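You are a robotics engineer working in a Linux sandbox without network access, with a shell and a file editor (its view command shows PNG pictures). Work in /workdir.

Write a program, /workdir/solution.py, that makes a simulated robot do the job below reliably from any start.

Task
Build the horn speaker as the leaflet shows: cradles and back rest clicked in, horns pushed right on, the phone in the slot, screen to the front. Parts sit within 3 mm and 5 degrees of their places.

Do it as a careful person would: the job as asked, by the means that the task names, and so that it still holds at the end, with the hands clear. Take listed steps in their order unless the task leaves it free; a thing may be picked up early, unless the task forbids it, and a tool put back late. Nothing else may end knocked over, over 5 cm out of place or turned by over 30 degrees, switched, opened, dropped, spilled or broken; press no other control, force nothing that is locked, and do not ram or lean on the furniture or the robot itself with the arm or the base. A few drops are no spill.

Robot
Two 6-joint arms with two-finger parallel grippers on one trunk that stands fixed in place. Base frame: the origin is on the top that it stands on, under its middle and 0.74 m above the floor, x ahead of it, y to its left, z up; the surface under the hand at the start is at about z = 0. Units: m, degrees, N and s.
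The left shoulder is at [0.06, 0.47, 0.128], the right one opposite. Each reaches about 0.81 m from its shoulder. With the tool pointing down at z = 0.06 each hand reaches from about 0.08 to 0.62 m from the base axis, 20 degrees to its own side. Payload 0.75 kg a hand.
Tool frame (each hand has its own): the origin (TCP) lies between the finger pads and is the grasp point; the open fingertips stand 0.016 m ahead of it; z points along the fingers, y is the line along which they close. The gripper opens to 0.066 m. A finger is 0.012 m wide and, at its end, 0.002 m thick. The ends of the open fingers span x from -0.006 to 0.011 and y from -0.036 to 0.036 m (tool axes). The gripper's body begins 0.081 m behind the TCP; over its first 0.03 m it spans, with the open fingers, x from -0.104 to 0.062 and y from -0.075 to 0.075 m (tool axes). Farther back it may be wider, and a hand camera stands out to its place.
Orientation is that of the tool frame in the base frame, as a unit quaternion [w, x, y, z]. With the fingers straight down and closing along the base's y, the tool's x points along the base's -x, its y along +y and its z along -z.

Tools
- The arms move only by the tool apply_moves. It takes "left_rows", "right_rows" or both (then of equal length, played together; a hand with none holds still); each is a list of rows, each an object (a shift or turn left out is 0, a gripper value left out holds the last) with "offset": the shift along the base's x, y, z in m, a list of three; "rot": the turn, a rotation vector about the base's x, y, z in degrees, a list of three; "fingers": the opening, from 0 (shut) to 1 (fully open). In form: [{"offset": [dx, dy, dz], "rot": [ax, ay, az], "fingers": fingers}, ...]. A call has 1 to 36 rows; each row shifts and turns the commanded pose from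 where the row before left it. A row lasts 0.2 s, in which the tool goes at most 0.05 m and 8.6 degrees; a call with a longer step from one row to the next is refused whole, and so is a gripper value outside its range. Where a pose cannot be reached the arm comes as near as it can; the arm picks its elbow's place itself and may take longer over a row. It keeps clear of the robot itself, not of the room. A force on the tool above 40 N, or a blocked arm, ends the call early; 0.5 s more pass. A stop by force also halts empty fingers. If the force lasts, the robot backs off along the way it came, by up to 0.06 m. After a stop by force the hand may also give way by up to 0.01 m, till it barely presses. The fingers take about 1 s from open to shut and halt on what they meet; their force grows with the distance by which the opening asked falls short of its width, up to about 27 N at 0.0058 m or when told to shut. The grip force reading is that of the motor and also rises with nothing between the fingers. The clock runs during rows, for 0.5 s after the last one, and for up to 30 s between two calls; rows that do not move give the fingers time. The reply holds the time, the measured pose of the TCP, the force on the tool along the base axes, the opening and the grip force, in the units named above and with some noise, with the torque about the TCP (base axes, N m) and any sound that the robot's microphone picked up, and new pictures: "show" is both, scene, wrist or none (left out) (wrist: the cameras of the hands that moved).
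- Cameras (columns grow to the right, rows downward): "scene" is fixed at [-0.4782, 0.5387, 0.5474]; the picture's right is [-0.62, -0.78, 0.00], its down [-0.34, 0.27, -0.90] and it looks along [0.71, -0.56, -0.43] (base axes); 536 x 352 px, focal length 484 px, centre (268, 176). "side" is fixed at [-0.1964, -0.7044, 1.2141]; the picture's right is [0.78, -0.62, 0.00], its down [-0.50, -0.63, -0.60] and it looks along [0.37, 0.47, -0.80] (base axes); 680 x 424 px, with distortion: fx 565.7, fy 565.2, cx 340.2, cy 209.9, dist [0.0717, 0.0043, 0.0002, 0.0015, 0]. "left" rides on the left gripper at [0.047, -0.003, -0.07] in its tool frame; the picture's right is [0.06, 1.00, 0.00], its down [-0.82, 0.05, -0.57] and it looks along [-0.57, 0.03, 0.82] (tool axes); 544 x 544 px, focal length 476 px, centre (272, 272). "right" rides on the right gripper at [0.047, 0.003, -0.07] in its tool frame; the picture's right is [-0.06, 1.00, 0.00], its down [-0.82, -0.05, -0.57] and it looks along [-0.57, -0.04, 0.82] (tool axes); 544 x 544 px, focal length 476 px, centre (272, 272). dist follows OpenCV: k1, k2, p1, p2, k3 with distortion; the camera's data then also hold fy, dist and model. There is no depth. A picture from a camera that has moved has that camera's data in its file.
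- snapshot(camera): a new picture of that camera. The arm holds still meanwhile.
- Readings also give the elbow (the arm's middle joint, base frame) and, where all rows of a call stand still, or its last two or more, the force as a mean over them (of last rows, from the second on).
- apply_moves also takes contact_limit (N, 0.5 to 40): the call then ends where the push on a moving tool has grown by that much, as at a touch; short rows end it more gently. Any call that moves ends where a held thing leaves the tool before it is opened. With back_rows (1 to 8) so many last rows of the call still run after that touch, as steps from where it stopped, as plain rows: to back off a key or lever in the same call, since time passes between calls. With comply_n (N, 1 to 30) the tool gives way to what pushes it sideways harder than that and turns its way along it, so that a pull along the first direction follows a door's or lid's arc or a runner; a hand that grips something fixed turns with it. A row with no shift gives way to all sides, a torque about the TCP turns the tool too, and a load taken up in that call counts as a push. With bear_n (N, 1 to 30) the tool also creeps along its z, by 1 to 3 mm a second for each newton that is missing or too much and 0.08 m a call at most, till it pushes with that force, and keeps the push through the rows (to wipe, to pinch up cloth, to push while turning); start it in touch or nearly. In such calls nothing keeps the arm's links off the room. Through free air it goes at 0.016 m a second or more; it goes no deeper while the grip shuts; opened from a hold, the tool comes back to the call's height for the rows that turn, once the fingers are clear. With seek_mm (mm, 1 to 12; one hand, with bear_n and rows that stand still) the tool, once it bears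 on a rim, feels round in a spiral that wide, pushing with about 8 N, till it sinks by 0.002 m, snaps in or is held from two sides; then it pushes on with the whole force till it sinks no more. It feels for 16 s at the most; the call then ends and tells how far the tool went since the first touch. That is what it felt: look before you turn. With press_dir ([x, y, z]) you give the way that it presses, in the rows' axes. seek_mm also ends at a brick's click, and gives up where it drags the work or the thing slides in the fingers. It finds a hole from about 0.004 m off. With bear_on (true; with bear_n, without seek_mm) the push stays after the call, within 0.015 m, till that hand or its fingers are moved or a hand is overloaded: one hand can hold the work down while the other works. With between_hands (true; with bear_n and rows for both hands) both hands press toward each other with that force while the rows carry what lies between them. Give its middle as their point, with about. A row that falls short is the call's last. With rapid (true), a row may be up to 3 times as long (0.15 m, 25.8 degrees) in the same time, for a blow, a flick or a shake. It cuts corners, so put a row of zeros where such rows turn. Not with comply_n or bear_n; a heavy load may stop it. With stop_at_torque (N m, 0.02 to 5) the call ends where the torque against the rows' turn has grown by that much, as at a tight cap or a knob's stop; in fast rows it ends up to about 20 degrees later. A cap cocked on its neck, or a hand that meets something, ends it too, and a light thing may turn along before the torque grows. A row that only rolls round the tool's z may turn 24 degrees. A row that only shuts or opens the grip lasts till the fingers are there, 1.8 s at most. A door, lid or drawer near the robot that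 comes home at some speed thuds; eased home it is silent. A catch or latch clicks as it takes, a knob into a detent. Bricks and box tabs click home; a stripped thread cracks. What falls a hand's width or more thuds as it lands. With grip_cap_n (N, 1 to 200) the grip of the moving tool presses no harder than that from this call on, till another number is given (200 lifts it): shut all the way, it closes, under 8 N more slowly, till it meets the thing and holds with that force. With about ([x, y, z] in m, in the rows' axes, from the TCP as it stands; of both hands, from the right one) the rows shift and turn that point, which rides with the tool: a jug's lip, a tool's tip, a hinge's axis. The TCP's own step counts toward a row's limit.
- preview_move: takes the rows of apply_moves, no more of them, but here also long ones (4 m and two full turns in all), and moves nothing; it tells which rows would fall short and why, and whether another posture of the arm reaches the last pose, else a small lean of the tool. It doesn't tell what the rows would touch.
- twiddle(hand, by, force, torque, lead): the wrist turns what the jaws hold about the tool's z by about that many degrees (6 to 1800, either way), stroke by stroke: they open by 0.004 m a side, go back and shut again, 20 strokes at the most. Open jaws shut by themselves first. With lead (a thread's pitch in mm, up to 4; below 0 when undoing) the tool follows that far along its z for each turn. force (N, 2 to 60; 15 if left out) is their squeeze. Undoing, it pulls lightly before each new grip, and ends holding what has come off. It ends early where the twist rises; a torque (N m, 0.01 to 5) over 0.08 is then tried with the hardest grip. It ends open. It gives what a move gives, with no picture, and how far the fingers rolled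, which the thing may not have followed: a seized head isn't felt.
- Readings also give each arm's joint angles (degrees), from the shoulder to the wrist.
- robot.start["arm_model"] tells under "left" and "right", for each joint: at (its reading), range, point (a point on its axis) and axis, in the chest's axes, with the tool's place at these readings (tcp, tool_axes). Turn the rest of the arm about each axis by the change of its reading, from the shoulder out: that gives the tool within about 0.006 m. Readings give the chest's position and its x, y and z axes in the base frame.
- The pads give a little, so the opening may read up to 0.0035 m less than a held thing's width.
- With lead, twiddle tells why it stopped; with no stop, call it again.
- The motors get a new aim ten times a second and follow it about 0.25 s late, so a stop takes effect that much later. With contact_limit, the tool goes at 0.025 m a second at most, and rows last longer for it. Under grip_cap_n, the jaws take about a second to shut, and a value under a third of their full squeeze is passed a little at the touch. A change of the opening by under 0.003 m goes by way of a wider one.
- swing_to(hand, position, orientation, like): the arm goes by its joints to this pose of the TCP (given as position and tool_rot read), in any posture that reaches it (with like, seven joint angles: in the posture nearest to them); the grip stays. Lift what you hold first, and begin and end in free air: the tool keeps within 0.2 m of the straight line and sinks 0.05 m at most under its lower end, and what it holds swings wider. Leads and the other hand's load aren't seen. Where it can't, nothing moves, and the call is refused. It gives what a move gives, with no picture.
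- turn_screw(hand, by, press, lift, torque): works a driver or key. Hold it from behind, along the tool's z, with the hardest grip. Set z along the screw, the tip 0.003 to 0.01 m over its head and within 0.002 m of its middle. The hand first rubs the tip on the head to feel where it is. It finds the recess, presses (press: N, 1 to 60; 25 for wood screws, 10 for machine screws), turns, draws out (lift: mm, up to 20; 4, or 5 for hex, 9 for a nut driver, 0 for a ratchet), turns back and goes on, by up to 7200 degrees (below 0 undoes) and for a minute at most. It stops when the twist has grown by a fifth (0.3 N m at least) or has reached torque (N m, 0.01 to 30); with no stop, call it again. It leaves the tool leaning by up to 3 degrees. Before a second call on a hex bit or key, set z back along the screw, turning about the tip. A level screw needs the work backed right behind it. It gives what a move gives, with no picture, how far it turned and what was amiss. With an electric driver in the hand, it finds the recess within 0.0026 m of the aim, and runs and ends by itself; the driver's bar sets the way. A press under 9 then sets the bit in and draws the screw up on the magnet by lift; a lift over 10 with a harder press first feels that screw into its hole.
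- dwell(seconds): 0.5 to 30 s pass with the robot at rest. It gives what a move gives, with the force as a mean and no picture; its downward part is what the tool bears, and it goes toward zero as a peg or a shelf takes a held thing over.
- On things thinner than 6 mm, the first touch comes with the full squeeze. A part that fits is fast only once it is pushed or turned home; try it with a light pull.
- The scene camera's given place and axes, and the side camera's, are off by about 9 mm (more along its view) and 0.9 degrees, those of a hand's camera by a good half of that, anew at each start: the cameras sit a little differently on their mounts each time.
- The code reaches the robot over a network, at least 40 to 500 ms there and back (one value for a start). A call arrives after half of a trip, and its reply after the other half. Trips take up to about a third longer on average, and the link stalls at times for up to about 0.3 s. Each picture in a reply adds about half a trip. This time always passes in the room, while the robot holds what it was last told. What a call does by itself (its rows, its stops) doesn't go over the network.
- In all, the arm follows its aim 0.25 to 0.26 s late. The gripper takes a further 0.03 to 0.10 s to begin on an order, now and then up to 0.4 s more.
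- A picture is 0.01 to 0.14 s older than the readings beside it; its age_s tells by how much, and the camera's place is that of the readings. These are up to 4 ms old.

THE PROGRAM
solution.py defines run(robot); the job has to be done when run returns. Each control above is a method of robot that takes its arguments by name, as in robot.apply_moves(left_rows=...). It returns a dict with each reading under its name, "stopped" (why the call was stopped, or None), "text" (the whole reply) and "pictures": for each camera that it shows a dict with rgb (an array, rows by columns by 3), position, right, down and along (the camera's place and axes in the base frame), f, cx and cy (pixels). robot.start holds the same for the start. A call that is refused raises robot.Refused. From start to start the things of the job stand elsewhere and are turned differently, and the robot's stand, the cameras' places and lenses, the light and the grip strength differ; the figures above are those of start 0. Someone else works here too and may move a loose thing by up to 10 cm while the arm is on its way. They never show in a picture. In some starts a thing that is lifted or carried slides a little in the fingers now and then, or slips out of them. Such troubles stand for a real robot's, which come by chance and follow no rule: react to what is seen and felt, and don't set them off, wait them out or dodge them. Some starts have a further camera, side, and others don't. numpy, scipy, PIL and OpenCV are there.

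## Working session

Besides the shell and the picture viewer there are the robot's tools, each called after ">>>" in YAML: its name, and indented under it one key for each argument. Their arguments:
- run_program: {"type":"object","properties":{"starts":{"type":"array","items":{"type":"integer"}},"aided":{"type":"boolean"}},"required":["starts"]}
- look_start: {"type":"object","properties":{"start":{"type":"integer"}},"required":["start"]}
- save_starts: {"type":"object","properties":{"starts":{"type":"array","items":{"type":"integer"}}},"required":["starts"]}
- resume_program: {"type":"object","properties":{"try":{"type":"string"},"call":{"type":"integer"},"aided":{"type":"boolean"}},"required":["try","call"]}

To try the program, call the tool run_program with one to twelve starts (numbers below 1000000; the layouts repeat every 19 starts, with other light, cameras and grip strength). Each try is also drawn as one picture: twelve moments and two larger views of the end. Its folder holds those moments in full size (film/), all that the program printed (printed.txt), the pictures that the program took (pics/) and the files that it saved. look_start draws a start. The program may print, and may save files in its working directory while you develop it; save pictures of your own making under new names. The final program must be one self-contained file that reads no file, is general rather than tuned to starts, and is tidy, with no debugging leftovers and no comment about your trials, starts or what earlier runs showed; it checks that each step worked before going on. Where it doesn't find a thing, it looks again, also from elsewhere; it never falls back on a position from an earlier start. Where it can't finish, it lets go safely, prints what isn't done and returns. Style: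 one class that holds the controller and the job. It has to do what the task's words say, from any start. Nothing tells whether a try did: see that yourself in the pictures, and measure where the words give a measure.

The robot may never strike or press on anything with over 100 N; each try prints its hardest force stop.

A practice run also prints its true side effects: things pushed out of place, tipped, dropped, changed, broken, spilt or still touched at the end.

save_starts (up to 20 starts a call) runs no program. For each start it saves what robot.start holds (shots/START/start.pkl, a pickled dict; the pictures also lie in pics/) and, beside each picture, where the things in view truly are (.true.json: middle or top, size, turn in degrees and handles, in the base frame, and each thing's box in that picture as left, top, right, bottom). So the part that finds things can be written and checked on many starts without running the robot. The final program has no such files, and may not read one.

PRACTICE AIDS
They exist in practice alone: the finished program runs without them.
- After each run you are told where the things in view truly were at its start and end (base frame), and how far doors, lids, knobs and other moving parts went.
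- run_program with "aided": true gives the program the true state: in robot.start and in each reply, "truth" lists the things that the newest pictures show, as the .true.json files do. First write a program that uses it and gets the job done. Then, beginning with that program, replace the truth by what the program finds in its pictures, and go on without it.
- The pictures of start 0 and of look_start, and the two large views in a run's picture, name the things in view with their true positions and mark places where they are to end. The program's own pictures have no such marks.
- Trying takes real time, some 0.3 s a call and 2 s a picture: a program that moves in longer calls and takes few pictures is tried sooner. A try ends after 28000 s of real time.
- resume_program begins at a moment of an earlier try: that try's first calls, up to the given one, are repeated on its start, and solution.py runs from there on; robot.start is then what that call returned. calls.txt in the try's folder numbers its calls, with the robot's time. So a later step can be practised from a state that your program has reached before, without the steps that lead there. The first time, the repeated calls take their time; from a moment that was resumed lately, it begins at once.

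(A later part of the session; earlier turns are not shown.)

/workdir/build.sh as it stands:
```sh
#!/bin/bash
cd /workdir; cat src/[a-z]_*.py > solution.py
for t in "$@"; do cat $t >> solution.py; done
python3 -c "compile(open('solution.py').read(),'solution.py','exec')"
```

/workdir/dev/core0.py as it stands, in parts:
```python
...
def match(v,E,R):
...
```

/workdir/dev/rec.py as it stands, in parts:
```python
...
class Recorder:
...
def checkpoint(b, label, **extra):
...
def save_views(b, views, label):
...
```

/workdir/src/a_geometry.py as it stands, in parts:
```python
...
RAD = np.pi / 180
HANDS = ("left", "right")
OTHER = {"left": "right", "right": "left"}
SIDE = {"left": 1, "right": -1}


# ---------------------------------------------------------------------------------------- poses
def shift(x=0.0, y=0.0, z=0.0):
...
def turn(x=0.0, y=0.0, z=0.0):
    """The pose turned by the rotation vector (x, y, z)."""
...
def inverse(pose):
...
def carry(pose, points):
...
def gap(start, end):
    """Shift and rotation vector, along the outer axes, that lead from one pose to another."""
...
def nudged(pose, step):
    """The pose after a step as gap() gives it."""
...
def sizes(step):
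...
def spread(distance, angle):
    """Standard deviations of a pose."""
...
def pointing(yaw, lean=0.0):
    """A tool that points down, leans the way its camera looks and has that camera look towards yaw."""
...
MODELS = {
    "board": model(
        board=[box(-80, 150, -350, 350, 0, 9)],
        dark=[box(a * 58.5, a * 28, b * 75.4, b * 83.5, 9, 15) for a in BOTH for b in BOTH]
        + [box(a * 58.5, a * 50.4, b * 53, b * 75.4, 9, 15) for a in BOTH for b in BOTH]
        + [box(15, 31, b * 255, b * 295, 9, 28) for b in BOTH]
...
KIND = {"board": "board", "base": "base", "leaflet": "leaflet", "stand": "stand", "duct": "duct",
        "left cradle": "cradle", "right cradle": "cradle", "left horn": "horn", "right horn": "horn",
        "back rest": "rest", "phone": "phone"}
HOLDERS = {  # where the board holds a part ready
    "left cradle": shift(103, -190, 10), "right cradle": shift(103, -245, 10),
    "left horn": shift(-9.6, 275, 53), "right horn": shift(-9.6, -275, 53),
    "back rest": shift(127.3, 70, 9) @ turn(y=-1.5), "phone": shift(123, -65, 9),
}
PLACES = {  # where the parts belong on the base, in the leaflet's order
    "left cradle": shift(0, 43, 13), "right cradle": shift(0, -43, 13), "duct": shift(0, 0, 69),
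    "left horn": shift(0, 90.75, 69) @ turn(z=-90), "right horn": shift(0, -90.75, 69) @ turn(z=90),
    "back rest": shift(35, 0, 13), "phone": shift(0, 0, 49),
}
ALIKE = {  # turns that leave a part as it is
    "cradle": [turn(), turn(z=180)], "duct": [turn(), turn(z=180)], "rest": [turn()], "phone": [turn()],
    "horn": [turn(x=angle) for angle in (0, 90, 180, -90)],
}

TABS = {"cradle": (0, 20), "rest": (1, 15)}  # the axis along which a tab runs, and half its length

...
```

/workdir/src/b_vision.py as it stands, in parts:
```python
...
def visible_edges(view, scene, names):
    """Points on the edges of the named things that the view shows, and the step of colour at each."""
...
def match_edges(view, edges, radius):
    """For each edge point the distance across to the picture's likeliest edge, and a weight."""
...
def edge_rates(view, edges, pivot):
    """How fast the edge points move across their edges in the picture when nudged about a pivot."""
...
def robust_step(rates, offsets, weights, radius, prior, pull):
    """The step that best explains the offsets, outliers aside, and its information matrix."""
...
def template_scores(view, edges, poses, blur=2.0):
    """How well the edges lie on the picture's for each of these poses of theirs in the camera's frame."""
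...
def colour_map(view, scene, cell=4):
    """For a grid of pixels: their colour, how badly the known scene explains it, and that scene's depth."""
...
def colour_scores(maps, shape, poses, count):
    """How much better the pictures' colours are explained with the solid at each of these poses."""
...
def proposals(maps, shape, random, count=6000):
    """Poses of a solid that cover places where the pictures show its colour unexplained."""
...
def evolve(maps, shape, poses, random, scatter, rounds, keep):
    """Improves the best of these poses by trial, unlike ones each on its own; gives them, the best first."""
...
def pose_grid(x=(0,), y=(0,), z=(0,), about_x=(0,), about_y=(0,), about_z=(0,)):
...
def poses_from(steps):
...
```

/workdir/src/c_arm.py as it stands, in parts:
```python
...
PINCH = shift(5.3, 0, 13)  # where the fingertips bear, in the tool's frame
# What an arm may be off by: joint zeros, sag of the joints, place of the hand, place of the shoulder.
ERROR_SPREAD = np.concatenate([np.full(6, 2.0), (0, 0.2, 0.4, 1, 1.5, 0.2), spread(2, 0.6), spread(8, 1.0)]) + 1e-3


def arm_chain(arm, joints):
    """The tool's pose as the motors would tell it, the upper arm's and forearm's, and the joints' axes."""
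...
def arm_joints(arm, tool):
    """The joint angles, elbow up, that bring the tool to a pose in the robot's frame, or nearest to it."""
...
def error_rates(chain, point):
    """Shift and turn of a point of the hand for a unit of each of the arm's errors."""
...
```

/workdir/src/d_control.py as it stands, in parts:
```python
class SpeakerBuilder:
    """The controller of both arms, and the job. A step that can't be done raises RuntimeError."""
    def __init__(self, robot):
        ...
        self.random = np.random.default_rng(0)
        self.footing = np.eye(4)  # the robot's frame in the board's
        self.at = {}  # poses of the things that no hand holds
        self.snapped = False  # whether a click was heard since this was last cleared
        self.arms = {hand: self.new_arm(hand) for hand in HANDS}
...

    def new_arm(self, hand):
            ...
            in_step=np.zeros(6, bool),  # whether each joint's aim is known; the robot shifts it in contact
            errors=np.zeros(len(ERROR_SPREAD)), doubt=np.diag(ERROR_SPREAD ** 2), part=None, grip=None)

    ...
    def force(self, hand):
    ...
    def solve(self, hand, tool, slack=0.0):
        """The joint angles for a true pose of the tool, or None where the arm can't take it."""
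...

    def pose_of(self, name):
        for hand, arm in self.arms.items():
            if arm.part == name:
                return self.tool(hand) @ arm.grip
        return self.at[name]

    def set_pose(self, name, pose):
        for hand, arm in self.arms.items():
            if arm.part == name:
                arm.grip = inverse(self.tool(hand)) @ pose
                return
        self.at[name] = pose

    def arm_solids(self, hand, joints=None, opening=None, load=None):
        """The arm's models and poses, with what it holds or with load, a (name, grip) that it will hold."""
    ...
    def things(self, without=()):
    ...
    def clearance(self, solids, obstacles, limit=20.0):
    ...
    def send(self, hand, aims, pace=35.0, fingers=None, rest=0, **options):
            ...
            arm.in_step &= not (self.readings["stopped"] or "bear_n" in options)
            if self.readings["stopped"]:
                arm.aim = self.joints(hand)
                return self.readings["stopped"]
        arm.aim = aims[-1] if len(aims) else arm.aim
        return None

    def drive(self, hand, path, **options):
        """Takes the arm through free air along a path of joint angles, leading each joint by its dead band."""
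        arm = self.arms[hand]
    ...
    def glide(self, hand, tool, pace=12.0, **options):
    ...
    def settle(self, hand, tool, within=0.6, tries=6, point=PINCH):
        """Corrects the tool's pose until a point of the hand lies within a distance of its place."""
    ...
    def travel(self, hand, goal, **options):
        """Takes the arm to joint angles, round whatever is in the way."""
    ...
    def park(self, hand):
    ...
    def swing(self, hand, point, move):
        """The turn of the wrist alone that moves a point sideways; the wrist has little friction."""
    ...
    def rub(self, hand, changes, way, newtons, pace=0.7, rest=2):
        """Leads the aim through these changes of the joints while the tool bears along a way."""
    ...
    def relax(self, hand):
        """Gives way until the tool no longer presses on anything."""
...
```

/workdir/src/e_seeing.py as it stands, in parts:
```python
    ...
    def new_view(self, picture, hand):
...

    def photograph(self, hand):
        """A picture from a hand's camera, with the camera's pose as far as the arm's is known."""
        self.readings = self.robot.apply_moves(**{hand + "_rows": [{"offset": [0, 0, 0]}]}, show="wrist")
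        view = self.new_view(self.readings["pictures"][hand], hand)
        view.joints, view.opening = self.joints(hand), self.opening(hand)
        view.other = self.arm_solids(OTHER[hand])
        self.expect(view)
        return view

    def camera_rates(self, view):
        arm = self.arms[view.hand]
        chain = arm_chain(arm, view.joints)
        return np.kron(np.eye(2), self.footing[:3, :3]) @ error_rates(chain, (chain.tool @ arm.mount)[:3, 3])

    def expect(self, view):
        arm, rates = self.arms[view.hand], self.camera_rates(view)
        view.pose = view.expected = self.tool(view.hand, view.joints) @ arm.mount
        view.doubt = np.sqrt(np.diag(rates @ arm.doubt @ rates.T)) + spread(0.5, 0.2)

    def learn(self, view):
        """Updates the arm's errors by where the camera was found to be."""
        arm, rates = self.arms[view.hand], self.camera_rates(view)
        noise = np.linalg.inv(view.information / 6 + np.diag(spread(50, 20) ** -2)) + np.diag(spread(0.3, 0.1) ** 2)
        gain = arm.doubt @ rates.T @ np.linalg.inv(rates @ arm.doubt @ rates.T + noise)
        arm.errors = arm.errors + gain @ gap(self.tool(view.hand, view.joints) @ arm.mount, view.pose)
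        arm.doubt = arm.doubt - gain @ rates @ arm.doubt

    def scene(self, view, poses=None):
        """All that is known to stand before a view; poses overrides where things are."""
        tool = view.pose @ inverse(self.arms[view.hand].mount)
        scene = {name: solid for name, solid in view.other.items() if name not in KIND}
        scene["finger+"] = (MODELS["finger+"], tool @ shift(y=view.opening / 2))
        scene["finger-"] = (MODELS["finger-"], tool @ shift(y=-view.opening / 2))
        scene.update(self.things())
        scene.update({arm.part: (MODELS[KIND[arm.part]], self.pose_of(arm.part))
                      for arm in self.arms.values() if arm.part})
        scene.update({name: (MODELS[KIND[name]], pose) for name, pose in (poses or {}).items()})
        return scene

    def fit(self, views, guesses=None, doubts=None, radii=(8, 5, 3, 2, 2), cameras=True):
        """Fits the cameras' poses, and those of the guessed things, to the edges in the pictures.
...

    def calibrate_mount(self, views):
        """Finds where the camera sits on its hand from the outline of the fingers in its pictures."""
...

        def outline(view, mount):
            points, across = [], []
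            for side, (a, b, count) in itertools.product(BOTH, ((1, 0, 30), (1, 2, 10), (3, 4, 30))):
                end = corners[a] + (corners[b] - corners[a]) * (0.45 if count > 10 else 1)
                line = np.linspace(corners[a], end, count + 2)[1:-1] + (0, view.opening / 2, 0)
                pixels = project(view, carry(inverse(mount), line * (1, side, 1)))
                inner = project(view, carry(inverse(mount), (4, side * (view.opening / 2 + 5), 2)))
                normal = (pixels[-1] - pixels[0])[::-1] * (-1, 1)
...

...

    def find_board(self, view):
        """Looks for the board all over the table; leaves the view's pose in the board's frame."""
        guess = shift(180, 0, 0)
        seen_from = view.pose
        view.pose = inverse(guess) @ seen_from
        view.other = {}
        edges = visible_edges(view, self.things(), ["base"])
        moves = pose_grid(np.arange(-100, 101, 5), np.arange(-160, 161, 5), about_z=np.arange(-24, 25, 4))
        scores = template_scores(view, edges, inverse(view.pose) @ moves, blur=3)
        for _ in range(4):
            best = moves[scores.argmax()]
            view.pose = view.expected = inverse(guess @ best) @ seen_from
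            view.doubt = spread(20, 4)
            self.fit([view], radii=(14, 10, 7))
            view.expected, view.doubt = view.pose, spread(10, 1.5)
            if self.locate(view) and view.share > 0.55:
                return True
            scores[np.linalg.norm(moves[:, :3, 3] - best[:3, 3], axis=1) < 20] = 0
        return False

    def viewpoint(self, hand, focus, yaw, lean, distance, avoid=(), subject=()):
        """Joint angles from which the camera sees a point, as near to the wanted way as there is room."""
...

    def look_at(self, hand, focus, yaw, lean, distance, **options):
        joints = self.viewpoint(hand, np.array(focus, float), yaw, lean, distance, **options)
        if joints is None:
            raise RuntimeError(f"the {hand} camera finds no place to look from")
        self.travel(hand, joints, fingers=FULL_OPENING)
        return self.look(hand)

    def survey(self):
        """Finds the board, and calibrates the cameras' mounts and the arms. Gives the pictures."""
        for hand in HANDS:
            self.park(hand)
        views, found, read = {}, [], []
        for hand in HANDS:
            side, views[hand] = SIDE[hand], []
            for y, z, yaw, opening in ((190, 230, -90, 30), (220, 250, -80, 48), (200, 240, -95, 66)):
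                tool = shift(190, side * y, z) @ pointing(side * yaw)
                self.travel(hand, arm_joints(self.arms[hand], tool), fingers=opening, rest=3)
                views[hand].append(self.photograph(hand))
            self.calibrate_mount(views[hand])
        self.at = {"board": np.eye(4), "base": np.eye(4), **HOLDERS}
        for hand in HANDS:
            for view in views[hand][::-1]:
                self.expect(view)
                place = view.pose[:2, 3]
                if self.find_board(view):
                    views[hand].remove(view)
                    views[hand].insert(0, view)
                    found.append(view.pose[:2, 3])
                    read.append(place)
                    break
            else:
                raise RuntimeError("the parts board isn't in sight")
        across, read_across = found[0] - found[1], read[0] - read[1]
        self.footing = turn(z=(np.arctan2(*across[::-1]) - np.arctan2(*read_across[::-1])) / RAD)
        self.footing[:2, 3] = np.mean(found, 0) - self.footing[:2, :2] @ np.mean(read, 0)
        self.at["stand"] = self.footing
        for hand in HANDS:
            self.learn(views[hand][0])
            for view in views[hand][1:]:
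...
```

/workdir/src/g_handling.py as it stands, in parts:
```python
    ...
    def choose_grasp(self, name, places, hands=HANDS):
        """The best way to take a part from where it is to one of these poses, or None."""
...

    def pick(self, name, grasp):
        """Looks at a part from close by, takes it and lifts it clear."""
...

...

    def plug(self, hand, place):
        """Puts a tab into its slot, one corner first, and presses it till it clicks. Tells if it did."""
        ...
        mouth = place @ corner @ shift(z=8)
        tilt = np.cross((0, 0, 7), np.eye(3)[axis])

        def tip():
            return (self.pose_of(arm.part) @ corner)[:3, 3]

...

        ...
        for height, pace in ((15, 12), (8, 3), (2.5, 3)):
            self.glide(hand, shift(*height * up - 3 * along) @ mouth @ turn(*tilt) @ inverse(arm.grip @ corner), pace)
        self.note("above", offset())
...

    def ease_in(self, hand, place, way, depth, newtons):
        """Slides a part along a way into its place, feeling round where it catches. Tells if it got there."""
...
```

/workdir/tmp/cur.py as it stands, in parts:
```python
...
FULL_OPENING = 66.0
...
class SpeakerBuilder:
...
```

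```bash
cd /workdir && cp -r src tmp/src_bak1 && python3 - <<'E'
s=open('src/a_geometry.py').read()
s=s.replace('''TABS = {"cradle": (0, 20), "rest": (1, 15)}''','''HALF_TURNS = [turn(), turn(x=180), turn(y=180), turn(z=180)]
FLIPS = {  # turns after which a part looks much as before
    "duct": [turn(y=angle) for angle in (0, 90, 180, -90)], "horn": [turn()],
    **{kind: [shift(z=z) @ half @ shift(z=-z) for half in HALF_TURNS[:count]]
       for kind, z, count in (("cradle", 34, 2), ("rest", 67, 4), ("phone", 62, 4))},
}

PLAY = {  # how far a part of the speaker may shift unseen
    "base": spread((0.3, 0.3, 0.02), (0.02, 0.02, 0.2)), "cradle": spread((0.3, 1.5, 0.3), (3, 0.3, 0.3)),
    "duct": spread((0.5, 2.5, 0.5), (1, 1, 0.5)), "horn": spread((0.7, 2.5, 1), (2, 1, 1)),
    "rest": spread((2, 0.3, 0.3), (0.3, 2, 0.3)), "phone": spread((1.5, 2, 0.5), (1.5, 1.5, 1)),
}

DEPTHS = {"cradle": 8, "rest": 8, "duct": 30, "horn": 31.75, "phone": 42}  # how far a part slides into its place
TABS = {"cradle": (0, 20), "rest": (1, 15)}''')
open('src/a_geometry.py','w').write(s)

s=open('src/d_control.py').read()
s=s.replace('''        self.footing = np.eye(4)  # the robot's frame in the board's
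        self.at = {}  # poses of the things that no hand holds
''','''        self.footing = shift(-180)  # the robot's frame in the board's
        self.at = {}  # poses of the things that no hand holds
        self.placed = []  # the parts that have been put on the base
''')
s=s.replace('''    def pose_of(self, name):
        for hand, arm in self.arms.items():
            if arm.part == name:
                return self.tool(hand) @ arm.grip
        return self.at[name]

    def set_pose(self, name, pose):
        for hand, arm in self.arms.items():
            if arm.part == name:
                arm.grip = inverse(self.tool(hand)) @ pose
                return
        self.at[name] = pose
''','''    def holder(self, name):
        return next((hand for hand, arm in self.arms.items() if arm.part == name), None)

    def pose_of(self, name):
        hand = self.holder(name)
        return self.tool(hand) @ self.arms[hand].grip if hand else self.at[name]

    def set_pose(self, name, pose):
        hand = self.holder(name)
        if hand:
            self.arms[hand].grip = inverse(self.tool(hand)) @ pose
        else:
            self.at[name] = pose
''')
open('src/d_control.py','w').write(s)

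s=open('src/e_seeing.py').read()
a=s.index('    def photograph('); b=s.index('    def calibrate_mount(')
s=s[:a]+'''    def photograph(self, hand):
        """A picture from a hand's camera, with the camera's pose as far as the arm's is known."""
        self.readings = self.robot.apply_moves(**{hand + "_rows": [{"offset": [0, 0, 0]}]}, show="wrist")
        view = self.new_view(self.readings["pictures"][hand], hand)
        view.joints = {each: self.joints(each) for each in HANDS}
        view.openings = {each: self.opening(each) for each in HANDS}
        self.expect(view)
        return view

    def camera_rates(self, view):
        arm = self.arms[view.hand]
        chain = arm_chain(arm, view.joints[view.hand])
        return np.kron(np.eye(2), self.footing[:3, :3]) @ error_rates(chain, (chain.tool @ arm.mount)[:3, 3])

    def camera(self, view):
        return self.tool(view.hand, view.joints[view.hand]) @ self.arms[view.hand].mount

    def expect(self, view):
        rates = self.camera_rates(view)
        view.pose = view.expected = self.camera(view)
        view.doubt = np.sqrt(np.diag(rates @ self.arms[view.hand].doubt @ rates.T)) + spread(0.5, 0.2)

    def learn(self, view):
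        """Updates the arm's errors by where the camera was found to be."""
        arm, rates = self.arms[view.hand], self.camera_rates(view)
        noise = np.linalg.inv(view.information / 6 + np.diag(spread(50, 20) ** -2)) + np.diag(spread(0.3, 0.1) ** 2)
        gain = arm.doubt @ rates.T @ np.linalg.inv(rates @ arm.doubt @ rates.T + noise)
        arm.errors = arm.errors + gain @ gap(self.camera(view), view.pose)
        arm.doubt = arm.doubt - gain @ rates @ arm.doubt + np.diag(ERROR_DRIFT ** 2)

    def scene(self, view, poses=None):
        """All that is known to stand before a view; poses overrides where things are."""
        tool, other = view.pose @ inverse(self.arms[view.hand].mount), OTHER[view.hand]
        scene = self.arm_solids(other, view.joints[other], view.openings[other], load=(None, None))
        for finger_name, side in (("finger+", 1), ("finger-", -1)):
            scene[finger_name] = (MODELS[finger_name], tool @ shift(y=side * view.openings[view.hand] / 2))
        held = {arm.part: self.pose_of(arm.part) for arm in self.arms.values() if arm.part}
        for name, pose in {**self.at, **held, **(poses or {})}.items():
            hand = self.holder(name)
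            if hand:  # the arm has crept since the picture was taken
                pose = self.tool(hand, view.joints[hand]) @ inverse(self.tool(hand)) @ pose
            scene[name] = (MODELS[KIND[name]], pose)
        return scene

    def landmarks(self):
        return [name for name in self.at if name not in ["stand", "leaflet", *self.placed]]

    def fit(self, views, guesses=None, doubts=None, radii=(8, 5, 3, 2, 2), cameras=True):
        """Fits the cameras' poses, and those of the guessed things, to the edges in the pictures.

        Gives for each guessed thing its pose, and the number and share of its edge points that match.
        """
        guesses = guesses or {}
        poses, loose = dict(guesses), list(guesses)
        names = loose + [name for name in self.landmarks() if cameras and name not in loose]
        doubt = [doubts[name] for name in loose] + [view.doubt if cameras else spread(1e-3, 1e-3) for view in views]
        prior = np.concatenate(doubt) ** -2 * 4
        middles = [shift(*MODELS[KIND[name]].middle) for name in loose]
        for radius in radii:
            columns = []
            for v, view in enumerate(views):
                edges = visible_edges(view, self.scene(view, poses), names)
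                offset, weight = match_edges(view, edges, radius)
                rate = np.zeros((len(offset), len(loose) + len(views), 6))
                rate[:, len(loose) + v] = -edge_rates(view, edges, view.pose[:3, 3])
                for k, name in enumerate(loose):
                    rate[:, k] = edge_rates(view, edges, (poses[name] @ middles[k])[:3, 3]) * (edges.owner == k)[:, None]
                columns.append((rate.reshape(len(offset), len(prior)), offset, weight, edges.owner, np.full(len(offset), v)))
            rates, offsets, weights, owners, sources = (np.concatenate(column) for column in zip(*columns))
            pull = [gap(poses[name] @ middle, guesses[name] @ middle) for name, middle in zip(loose, middles)]
            pull += [gap(view.pose, view.expected) * cameras for view in views]
            step, information = robust_step(rates, offsets, weights, radius, prior, np.concatenate(pull))
            for k, name in enumerate(loose):
                poses[name] = nudged(poses[name] @ middles[k], step[6 * k:6 * k + 6]) @ inverse(middles[k])
            for k, view in enumerate(views if cameras else [], len(loose)):
                view.pose = nudged(view.pose, step[6 * k:6 * k + 6])
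        matched = (weights > 0) & (np.abs(offsets - rates @ step) < 1)

        def tally(among):
            return matched[among].sum(), matched[among].sum() / max(among.sum(), 1)

        for v, view in enumerate(views if cameras else []):
            own = slice(6 * (len(loose) + v), 6 * (len(loose) + v + 1))
            steady = np.isin(owners, [k for k, name in enumerate(names) if name in self.landmarks()]) & (sources == v)
            count, view.share = tally(steady)
            view.found = count > 80 and view.share > 0.45
            view.information = information[own, own]
        return {name: SimpleNamespace(pose=poses[name], **dict(zip(("count", "share"), tally(owners == k))))
                for k, name in enumerate(loose)}

    def locate(self, view):
        """Finds the camera's true pose from the known things that it shows; tells if they match."""
        doubt = view.doubt[3:].max()
        if doubt > 0.5:
            edges = visible_edges(view, self.scene(view), self.landmarks())
            reach = min(3 * doubt + 1, 8)
            swings, rolls = np.arange(-reach, reach, 0.5), np.arange(-(reach // 1.5), reach // 1.5 + 1) * 1.5
            poses = pose_grid(about_x=swings, about_y=swings, about_z=rolls) @ inverse(view.pose)
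            view.pose = inverse(poses[template_scores(view, edges, poses).argmax()])
        self.fit([view], radii=(10, 7, 5, 3, 2, 2) if doubt > 0.5 else (6, 3, 2))
        if not view.found:
            view.pose = view.expected
        return view.found

    def look(self, hand):
        view = self.photograph(hand)
        self.locate(view)
        return view

    def trace(self, views, name, guess, pivot, reach):
        """Searches round a guessed pose, by moves of about reach at the pivot, for where a part's edges match."""
        edges = [visible_edges(view, self.scene(view, {name: guess}), [name]) for view in views]
        shown = [(view, edge, view.focal / np.linalg.norm(edge.points - view.pose[:3, 3], axis=1).mean())
                 for view, edge in zip(views, edges) if len(edge.points)]
        steps, best = np.zeros((1, 6)), guess
        for part, blur in ((1, 1.8), (0.3, 1.1), (0.1, 0.6)) if shown else ():
            tries = np.repeat(steps, 3000 // len(steps), 0) + self.random.normal(0, part * reach, (3000, 6))
            steps = np.vstack([steps, tries])
            moves = pivot @ poses_from(steps) @ inverse(pivot)
            scores = sum(template_scores(view, edge, inverse(view.pose) @ moves, max(blur * scale, 1.5))
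                         * np.sqrt(len(edge.points)) for view, edge, scale in shown)
            steps, best = steps[np.argsort(-scores)[:30]], moves[scores.argmax()] @ guess
        fits = [self.fit(views, {name: pose}, {name: spread(3, 3)}, cameras=False)[name] for pose in (guess, best)]
        return max(fits, key=lambda found: found.count * found.share)

    def measure(self, views, name=None, wide=1.0):
        """Updates the arms' errors and the poses of the speaker's parts; a named part is searched for more widely."""
        guesses = {each: self.pose_of(each) for each in ["base", *self.placed]}
        doubts = {each: PLAY[KIND[each]] for each in guesses}
        found = self.fit(views, guesses, doubts)
        if name:
            guess, hand = self.pose_of(name), self.holder(name)
            pivot, reach = shift(*carry(guess, MODELS[KIND[name]].middle)), spread((5, 5, 2), (2, 2, 4))
            if hand:
                slip = next((view.pose @ inverse(view.expected) for view in views if view.hand == hand), np.eye(4))
                guess, pivot, reach = slip @ guess, slip @ self.tool(hand) @ PINCH, spread((5, 0.7, 6), (0.7, 8, 0.7))
            guesses = {each: thing.pose for each, thing in found.items()}
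            guesses[name], doubts[name] = self.trace(views, name, guess, pivot, wide * reach).pose, spread(2, 2)
            found = self.fit(views, guesses, doubts, radii=(4, 3, 2))
        for view in views:
            if view.found:
                self.learn(view)
        for each, thing in found.items():
            thing.sure = thing.share > 0.45 and thing.count > 25
            if thing.sure:
                self.set_pose(each, thing.pose)
        return found.get(name)

'''+s[b:]
s=s.replace("+ (0, view.opening / 2, 0)","+ (0, half, 0)").replace("(4, side * (view.opening / 2 + 5), 2)","(4, side * (half + 5), 2)")
s=s.replace("            points, across = [], []\n","            points, across, half = [], [], view.openings[view.hand] / 2\n")
a=s.index('    def find_board('); b=s.index('    def viewpoint(')
s=s[:a]+'''    def find_board(self, view):
        """Looks for the board all over the table; leaves the view's pose in the board's frame."""
        self.expect(view)
        seen_from = view.pose
        edges = visible_edges(view, self.things(), ["base"])
        moves = pose_grid(np.arange(-100, 101, 5), np.arange(-160, 161, 5), about_z=np.arange(-24, 25, 4))
        scores = template_scores(view, edges, inverse(seen_from) @ moves, blur=3)
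        for _ in range(4):
            best = moves[scores.argmax()]
            view.pose = view.expected = inverse(best) @ seen_from
            view.doubt = spread(20, 4)
            self.fit([view], radii=(14, 10, 7))
            view.expected, view.doubt = view.pose, spread(10, 1.5)
            if self.locate(view) and view.share > 0.55:
                return True
            scores[np.linalg.norm(moves[:, :3, 3] - best[:3, 3], axis=1) < 20] = 0
        return False

'''+s[b:]
a=s.index('    def survey(')
s=s[:a]+'''    def survey(self):
        """Finds the board, and calibrates the cameras' mounts and the arms. Gives the pictures."""
        self.at = {}
        for hand in HANDS:
            self.park(hand)
        views = {hand: [] for hand in HANDS}
        for hand in HANDS:
            for y, z, yaw, opening in ((190, 230, -90, 30), (220, 250, -80, 48), (200, 240, -95, 66)):
                tool = shift(190, SIDE[hand] * y, z) @ pointing(SIDE[hand] * yaw) @ poses_from(self.random.normal(0, spread(5, 1), (1, 6)))[0]
                self.travel(hand, arm_joints(self.arms[hand], tool), fingers=opening, rest=3)
                views[hand].append(self.photograph(hand))
            self.calibrate_mount(views[hand])
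        self.at = {"board": np.eye(4), "base": np.eye(4), **HOLDERS}
        firsts = [next(filter(self.find_board, views[hand][::-1]), None) for hand in HANDS]
        if not all(firsts):
            raise RuntimeError("the parts board isn't in sight")
        found, read = (np.array([pose[:2, 3] for pose in poses])
                       for poses in ([view.pose for view in firsts], map(self.camera, firsts)))
        change = turn(z=(np.arctan2(*(found[0] - found[1])[::-1]) - np.arctan2(*(read[0] - read[1])[::-1])) / RAD)
        change[:2, 3] = found.mean(0) - change[:2, :2] @ read.mean(0)
        self.footing = self.at["stand"] = change @ self.footing
        for first in firsts:
            self.learn(first)
            for view in views[first.hand]:
                if view is not first:
                    self.expect(view)
                    if self.locate(view):
                        self.learn(view)
        return views["left"] + views["right"]

'''
open('src/e_seeing.py','w').write(s)

s=open('src/c_arm.py').read()
s=s.replace('''spread(8, 1.0)]) + 1e-3
''','''spread(8, 1.0)]) + 1e-3
ERROR_DRIFT = np.concatenate([np.zeros(18), spread((0.2, 0.2, 0), (0, 0, 0.02))])  # the board may slide
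''')
open('src/c_arm.py','w').write(s)
E
cat > src/f_finding.py <<'E'
    # ----------------------------------------------------------------------------------- finding

    def lookouts(self, hand):
        """Pictures, one after another, of the table on a hand's side."""
        for focus, yaw, lean, distance in (((130, 250, 30), -20, -15, 330), ((130, 90, 40), -35, -10, 310),
                                           ((60, 200, 30), -110, -25, 330), ((60, 340, 30), -10, -25, 330),
                                           ((-70, 150, 20), -130, -20, 320), ((230, 330, 20), -30, -15, 300)):
            side = SIDE[hand]
            view = self.look_at(hand, np.array(focus) * (1, side, 1), side * yaw, lean, distance)
            if view:
                self.measure([view])
                yield view

    def find_leaflet(self, views):
        shape = MODELS["leaflet"]
        del self.at["leaflet"]
        maps = [colour_map(view, self.scene(view)) for view in views]
        poses = pose_grid(np.arange(220, 381, 20), np.arange(-250, 251, 25), about_z=np.arange(-32, 33, 8))
        poses = evolve(maps, shape, poses, self.random, spread((15, 15, 0), (0, 0, 5)), 4, 4)
        fits = [self.fit(views, {"leaflet": pose}, {"leaflet": spread((10, 20, 0.01), (0.01, 0.01, 4))},
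                         radii=(20, 14, 10, 7, 5, 3), cameras=False)["leaflet"] for pose in poses]
        self.at["leaflet"] = max(fits, key=lambda found: found.count).pose

    def judge(self, views, maps, name, poses):
        """Of these poses of a part and their look-alikes, the one that the pictures bear out best."""
        shape = MODELS[KIND[name]]

        def tried(pose):
            found = self.fit(views, {name: pose}, {name: spread(8, 8)}, radii=(10, 7, 5, 3, 2), cameras=False)[name]
            found.colour = colour_scores(maps, shape, found.pose[None], 600)[0]
            found.sure = found.share > 0.55 and found.count > 100 and found.colour > 0.05
            found.merit = max(found.colour, 0.01) * found.share ** 2 * (carry(found.pose, shape.corners)[:, 2].min() > -4)
            return found

        best = max(map(tried, poses), key=lambda found: found.merit)
        return max([best, *(tried(best.pose @ flip) for flip in FLIPS[KIND[name]][1:])], key=lambda found: found.merit)

    def recognise(self, views, name):
        """Searches pictures for a part, anywhere and in any stance."""
        shape = MODELS[KIND[name]]
        self.at.pop(name, None)
        maps = [colour_map(view, self.scene(view)) for view in views]
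        poses = evolve(maps, shape, proposals(maps, shape, self.random), self.random, spread(12, 15), 7, 30)
        return self.judge(views, maps, name, poses)

    def look_round(self, point, distance, subject):
        """Pictures of a point from two sides, by the hand that is nearer to it."""
        hand = "left" if carry(inverse(self.footing), point)[1] > 0 else "right"
        self.park(OTHER[hand])
        away = point - carry(self.footing, self.arms[hand].shoulder)
        yaw = np.arctan2(away[1], away[0]) / RAD
        views = [self.look_at(hand, point, yaw + change, -5, distance, subject=subject) for change in (-45, 45)]
        views = [view for view in views if view]
        if views:
            self.measure(views)
        return views

    def hunt(self, name, views=()):
        """Finds a part that isn't where it was thought to be: near there first, then all over the table."""
        views, shape = list(views), MODELS[KIND[name]]
        self.at.pop(name, None)
        if not views:
            views = self.look_round(np.r_[self.last_seen[name][:2], 25], 330, [])
        further = itertools.chain(*map(self.lookouts, HANDS[::1 if self.last_seen[name][1] > 0 else -1]))
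        while True:
            found = self.recognise(views, name) if views else None
            if found and found.colour > 0.05:
                self.at[name] = found.pose
                close = self.look_round(carry(found.pose, shape.middle), 230, [name])
                del self.at[name]
                views = views[-8:] + close
                found = self.recognise(views, name)
                self.note("hunt", name, carry(found.pose, shape.middle), found.pose[2, :3], "%.2f %.2f" % (found.share, found.colour), found.count)
                if found.sure and close:
                    self.at[name] = found.pose
                    return
            more = list(itertools.islice(further, 2))
            if not more:
                raise RuntimeError(f"the {name} is nowhere to be seen")
            views = views[-8:] + more

    def take_stock(self):
        """Finds out where everything is."""
        views = self.survey()
        self.at["leaflet"] = shift(270)
        for hand in HANDS:
            self.park(OTHER[hand])
            views += itertools.islice(self.lookouts(hand), 3 if hand == "left" else 2)
        self.find_leaflet(views)
        missing = ["duct"]
        for name, pose in HOLDERS.items():
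            found = self.fit(views, {name: pose}, {name: spread(1.5, 2)}, cameras=False)[name]
            self.note("stock", name, "%.2f" % found.share, gap(pose, found.pose))
            self.at[name] = found.pose
            if found.share < 0.5:
                missing.append(name)
                del self.at[name]
        for name in missing:
            found = self.recognise(views, name)
            self.note("found", name, carry(found.pose, MODELS[KIND[name]].middle), found.pose[2, :3], "%.2f %.2f" % (found.share, found.colour), found.count)
            if found.sure:
                self.at[name] = found.pose
            else:
                self.hunt(name, views)

E
python3 - <<'E'
s=open('/workdir/src/e_seeing.py').read()
s=s.replace('''        joints = self.viewpoint(hand, np.array(focus, float), yaw, lean, distance, **options)
        if joints is None:
            raise RuntimeError(f"the {hand} camera finds no place to look from")
''','''        """A located picture of a point, or None if there is no room for the camera."""
        joints = self.viewpoint(hand, np.array(focus, float), yaw, lean, distance, **options)
        if joints is None:
            return None
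''')
open('/workdir/src/e_seeing.py','w').write(s)
s=open('/workdir/src/d_control.py').read()
s=s.replace('''        self.placed = []''','''        self.last_seen = {name: np.array([100.0, 100, 0]) for name in PLACES}  # where to look first for a lost part
        self.placed = []''')
open('/workdir/src/d_control.py','w').write(s)
E
```

```text
(no output)
```

```bash
cd /workdir && python3 - <<'E'
s=open('src/g_handling.py').read()
a=s.index('    def pick('); b=s.index('    def plug('); c=s.index('    def ease_in(')
s=s[:a]+'''    def reach_for(self, name, grasp):
        """Brings the open hand over a part and measures the part from there."""
        hand = grasp.hand
        joints = self.solve(hand, self.at[name] @ inverse(grasp.grip) @ shift(z=-55), slack=4)
        if joints is None:
            raise RuntimeError(f"the {name} is out of the {hand} arm's reach")
        self.travel(hand, joints, fingers=FULL_OPENING)
        return self.measure([self.look(hand)], name)

    def take_hold(self, name, grasp):
        hand, arm = grasp.hand, self.arms[grasp.hand]
        tool = self.at[name] @ inverse(grasp.grip)
        self.grip(hand, grasp.opening)
        self.settle(hand, tool @ shift(z=-35), within=1.5, tries=2)
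        if self.glide(hand, tool, contact_limit=10):
            raise RuntimeError(f"the {hand} hand met something on its way to the {name}")
        self.settle(hand, tool, within=1.2, tries=2)
        self.grip(hand, 0)
        if not grasp.width - 4.5 < self.opening(hand) < grasp.width + 1.5:
            self.grip(hand, grasp.opening)
            raise RuntimeError(f"the fingers missed the {name}")
        arm.part, arm.grasp, arm.grip = name, grasp, inverse(self.tool(hand)) @ self.at.pop(name)

    def pick(self, name, grasp):
        """Makes sure that a part is still there, takes it and lifts it clear."""
        before = self.at[name]
        self.last_seen[name] = carry(before, MODELS[KIND[name]].middle)
        found = self.reach_for(name, grasp)
        self.note("pick", "%.2f" % found.share, found.count, gap(before, found.pose))
        if not found.sure:
            del self.at[name]
            raise RuntimeError(f"the {name} isn't where it was")
        if max(sizes(gap(before, found.pose))) > 6:
            raise RuntimeError(f"the {name} has been moved")
        self.take_hold(name, grasp)
        if self.glide(grasp.hand, shift(z=50) @ self.tool(grasp.hand)):
            raise RuntimeError(f"the {name} didn't come up freely")

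    def bring(self, hand, pose, pace=12.0, **options):
        """Moves the held part straight to a pose."""
        return self.glide(hand, pose @ inverse(self.arms[hand].grip), pace, **options)

    def present(self, hand, hover, place):
        """Holds a part ready near its place and measures how it sits in the fingers, from several sides."""
        arm, watcher = self.arms[hand], OTHER[hand]
        name, shape = arm.part, MODELS[KIND[arm.part]]
        if sizes(gap(self.pose_of(name), hover))[0] > 30:
            self.park(watcher)
            joints = self.solve(hand, shift(z=25) @ hover @ inverse(arm.grip), slack=4)
            if joints is None:
                raise RuntimeError(f"the {hand} arm can't take the {name} to its place")
            self.travel(hand, joints)
        self.bring(hand, hover)
        placing = self.solve(hand, place @ inverse(arm.grip), slack=8)
        avoid = [self.arm_solids(hand, placing)] if placing is not None else []
        focus = carry(hover, shape.middle * (1, 1, 0.4))
        views = [self.look_at(watcher, focus, SIDE[hand] * yaw, 20, 210, avoid=avoid, subject=[name])
                 for yaw in ((90,) if KIND[name] == "horn" else (130, 50))]
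        views = [view for view in views if view] + [self.photograph(hand)]
        g0 = arm.grip
        found = self.measure(views, name)
        if not found.sure or found.share < 0.55:
            found = self.measure(views, name, wide=2.5)
        self.note("present", "%.2f" % found.share, found.count, gap(g0, arm.grip), [round(v.share, 2) for v in views]); self.views = views
        if not found.sure:
            raise RuntimeError(f"it can't be made out how the {name} sits in the fingers")

    def glance(self, hand):
        """Measures the held part again with both cameras from where they are."""
        self.views = [self.look(OTHER[hand]), self.photograph(hand)]
        return self.measure(self.views, self.arms[hand].part)

    def open_hand(self, hand):
        arm = self.arms[hand]
        self.relax(hand)
        self.at[arm.part], arm.part = self.pose_of(arm.part), None
        self.grip(hand, arm.grasp.parting)

    def draw_back(self, hand):
        self.glide(hand, self.tool(hand) @ shift(z=-55))

'''+s[b:c]+'''    def lower(self, hand, place, depth, across):
        """Lowers a part into its place, feeling across where it catches. Tells if it got there."""
        name = self.arms[hand].part

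        def height():
            return (self.pose_of(name) - place)[2, 3]

        for above in (14, 8, 3):
            self.bring(hand, shift(z=depth + above) @ place, pace=4)
        self.note("above", gap(place, self.pose_of(name)))
        reaches = [4, 3, 2]
        for _ in range(16):
            before = height()
            self.bring(hand, shift(z=max(before - 10, -1)) @ place, pace=2, contact_limit=5)
            self.note("slide", gap(place, self.pose_of(name)), self.force(hand), bool(self.readings["stopped"]))
            if height() < 1:
                return True
            if before - height() < 1.5:
                self.glance(hand)
                self.note("glance", gap(place, self.pose_of(name)))
                if height() < 2 or not reaches:
                    break
                reach, point = reaches.pop(), self.pose_of(name)[:3, 3]
                off = across @ (point - place[:3, 3])
                self.rub(hand, [self.swing(hand, point, across * (side * reach - off)) for side in (1, -1, 0)], DOWN, 2)
                self.note("feel", gap(place, self.pose_of(name)), self.force(hand))
        return height() < 2

    def slide_on(self, hand, place):
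        """Slides a horn over the end of the duct, watching that the duct stays. Tells if it went on."""
        name, depth = self.arms[hand].part, DEPTHS["horn"]

        def seat():
            return self.place_for(name, place, "duct")

        def left():
            return -(inverse(seat()) @ self.pose_of(name))[0, 3]

        for out in (10, 5, 3, 3):
            self.bring(hand, seat() @ shift(-depth - out), pace=3)
            self.note("before", gap(seat(), self.pose_of(name)))
            if out == 3 and np.abs((inverse(seat()) @ self.pose_of(name))[1:3, 3]).max() < 1.1:
                break
        start = seat()
        for goal, lag in ((depth - 4, 2.5), (depth - 12, 5), (9, 6), (0.5, 7)):
            self.bring(hand, start @ shift(-goal), pace=2)
            self.glance(hand)
            self.note("on", goal, gap(seat(), self.pose_of(name)), self.at["duct"][:3, 3], self.force(hand))
            if left() > goal + lag + max(0, (inverse(start) @ place)[0, 3]):
                break
        return left() < 14

    def note(self, *words):
        print("  ", *words)

'''
s=s.replace("            self.glide(hand, shift(*height * up - 3 * along) @ mouth @ turn(*tilt) @ inverse(arm.grip @ corner), pace)","            self.bring(hand, shift(*height * up - 3 * along) @ mouth @ turn(*tilt) @ inverse(corner), pace)")
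s=s.replace("        tilt = np.cross((0, 0, 7), np.eye(3)[axis])\n","        tilt = np.cross((0, 0, 7), np.eye(3)[axis])\n        self.snapped = False\n")
open('src/g_handling.py','w').write(s)
s=open('src/a_geometry.py').read()
s=s.replace('''SIDE = {"left": 1, "right": -1}
''','''SIDE = {"left": 1, "right": -1}
DOWN = np.array([0.0, 0.0, -1.0])
''')
open('src/a_geometry.py','w').write(s)
s=open('src/d_control.py').read()
s=s.replace('''            if self.readings["stopped"]:
                arm.aim = self.joints(hand)
                return self.readings["stopped"]
        arm.aim = aims[-1] if len(aims) else arm.aim
        return None
''','''            if self.readings["stopped"]:
                break
        arm.aim = self.joints(hand) if self.readings["stopped"] else aims[-1] if len(aims) else arm.aim
        if arm.part and self.opening(hand) < max(arm.grasp.width - 8, 1.5):
            name, self.last_seen[arm.part], arm.part = arm.part, self.tool(hand)[:3, 3], None
            raise RuntimeError(f"the {name} slipped out of the fingers")
        return self.readings["stopped"]
''')
s=s.replace("part=None, grip=None)","part=None, grasp=None, grip=None)")
open('src/d_control.py','w').write(s)
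E
cat > src/h_job.py <<'E'
    # --------------------------------------------------------------------------------------- job

    def place_for(self, name, near, parent="base"):
        """Where a part belongs, as the base or the duct now stands, turned as like to a pose as it may be."""
        frame = self.at["base"]
        if parent == "duct":
            frame = self.pose_of("duct") @ inverse(inverse(frame) @ self.place_for("duct", self.pose_of("duct")))
        return min((frame @ PLACES[name] @ alike for alike in ALIKE[KIND[name]]), key=lambda pose: sizes(gap(pose, near))[1])

    def error(self, name, parent="base"):
        """How far a part's middle is shifted, and the part turned, from its place."""
        pose, middle = self.pose_of(name), shift(*MODELS[KIND[name]].middle)
        return gap(self.place_for(name, pose, parent) @ middle, pose @ middle)

    def fetch(self, name):
        """Gets a part into a hand so that it can go into its place from there."""
        if name not in self.at:
            self.hunt(name)
        places = [self.at["base"] @ PLACES[name] @ alike for alike in ALIKE[KIND[name]]]
        grasp = self.choose_grasp(name, places)
        if grasp is None:
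            raise RuntimeError(f"the {name} can't be taken hold of where it lies")
        self.note(name, grasp.hand, "cost %.1f" % grasp.cost, carry(inverse(grasp.grip), PINCH[:3, 3]), inverse(grasp.grip)[:3, 2], grasp.opening, grasp.parting)
        self.park(OTHER[grasp.hand])
        self.pick(name, grasp)

    def mount(self, name):
        """Puts a part into its place, from wherever it is, and checks that it sits there."""
        if not self.holder(name):
            self.fetch(name)
        hand, kind = self.holder(name), KIND[name]
        place = self.place_for(name, self.arms[hand].grasp.place)
        way = place[:3, 0] if kind == "horn" else DOWN
        hover = shift(*-way * (DEPTHS[kind] + 16)) @ shift(-12 if kind == "phone" else 0) @ place
        self.present(hand, hover, place)
        self.mark(name)
        place = self.place_for(name, place, "duct" if kind == "phone" else "base")
        if kind in TABS:
            went_in = self.plug(hand, place)
        elif kind == "horn":
            went_in = self.slide_on(hand, place)
        else:
            went_in = self.lower(hand, place, DEPTHS[kind], place[:3, 1 if kind == "duct" else 0])
        if not went_in:
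            self.relax(hand)
            out = way @ (self.pose_of(name) - hover)[:3, 3]
            self.bring(hand, shift(*-way * out) @ self.pose_of(name), pace=4)
            raise RuntimeError(f"the {name} didn't go into its place")
        self.open_hand(hand)
        self.draw_back(hand)
        self.last_seen[name] = place[:3, 3]
        self.views = [self.look(each) for each in HANDS]
        found = self.measure(self.views, name)
        self.note("result", "%.2f" % found.share, self.error(name), "t %.0f" % self.readings["time_s"])
        if not found.sure:
            del self.at[name]
            raise RuntimeError(f"the {name} isn't to be seen in its place")
        distance, angle = sizes(self.error(name))
        if distance > {"horn": 18, "duct": 7}.get(kind, 5) or angle > 12:
            raise RuntimeError(f"the {name} doesn't sit in its place")
        self.placed.append(name)

    def press_horns(self):
        """Takes a horn in each hand and pushes both right on at once, with the duct in the middle."""
        names = {hand: hand + " horn" for hand in HANDS}
        for hand, name in names.items():
            self.park(hand)
        for hand, name in names.items():
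            pose = self.at[name]
            upright = inverse(self.at["base"] @ PLACES[name]) @ self.place_for(name, pose)
            grip = PINCH @ inverse(shift(25, 0, 6) @ pointing(0, 28)) @ upright
            grasp = SimpleNamespace(hand=hand, grip=grip, width=50, opening=FULL_OPENING, parting=FULL_OPENING)
            self.reach_for(name, grasp)
            self.take_hold(name, grasp)
        for squeeze in (1.5, 2, 3, 4, 0):
            self.views = [self.photograph(hand) for hand in HANDS]
            self.measure(self.views)
            outward = [SIDE[hand] * self.error(name, "duct")[1] for hand, name in names.items()]
            self.note("press", np.array(outward), self.error("duct"), *(self.error(n)[:3] for n in names.values()), *(self.force(h) for h in HANDS))
            if max(outward) < 0.5 and abs(self.error("duct")[1]) < 0.8 or not squeeze:
                break
            for hand, name in sorted(names.items(), key=lambda item: -SIDE[item[0]] * self.error(item[1])[1]):
                self.bring(hand, shift(z=0.3) @ self.place_for(name, self.pose_of(name)) @ shift(squeeze), pace=2)
                self.arms[hand].in_step[:] = False
        for hand in HANDS:
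            self.open_hand(hand)
        for hand in HANDS:
            self.draw_back(hand)
        self.views = [self.look(hand) for hand in HANDS]
        self.measure(self.views)
        self.note("pressed", *(self.error(n) for n in self.placed))
        if max(sizes(self.error(name))[0] for name in ("duct", *names.values())) > 2.4:
            raise RuntimeError("the horns aren't right on with the duct in the middle")

    def recover(self):
        """Gets empty hands out of the work after a mishap."""
        for hand, arm in self.arms.items():
            if not arm.part and self.clearance(self.arm_solids(hand), self.things()) < 15:
                self.draw_back(hand)

    def persist(self, step, *arguments, attempts=7):
        for attempt in range(1, attempts + 1):
            try:
                return step(*arguments)
            except RuntimeError as trouble:
                if attempt == attempts:
                    raise
                print(f"Trying again: {trouble}.")
                self.recover()

    def mark(self, name):
        pass

    def build(self):
        self.persist(self.take_stock, attempts=3)
        for name in PLACES:
            self.persist(self.mount, name)
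            if name == "right horn":
                self.persist(self.press_horns, attempts=3)
        for hand in HANDS:
            self.park(hand)


def run(robot):
    SpeakerBuilder(robot).build()
E
cat > dev/t1.py <<'E'
class Dev(SpeakerBuilder):
    def mark(b, name):
        save_views(b, b.views, 'p_' + name.replace(' ', '_'))
    def mount(b, name):
        b.tries = getattr(b, 'tries', 0) + 1
        vs, b.views = getattr(b, 'views', None), None
        checkpoint(b, '%02d_' % b.tries + name.replace(' ', '_'))
        try: super().mount(name)
        finally:
            if b.views: save_views(b, b.views, 'e%02d_' % b.tries + name.replace(' ', '_'))
    def press_horns(b):
        b.views = None; b.tries += 1; checkpoint(b, '%02d_press' % b.tries)
        try: super().press_horns()
        finally:
            if b.views: save_views(b, b.views, 'e%02d_press' % b.tries)
def run(robot):
    Dev(Recorder(robot)).build()
E
./build.sh dev/rec.py dev/t1.py
```

```text
(no output)
```

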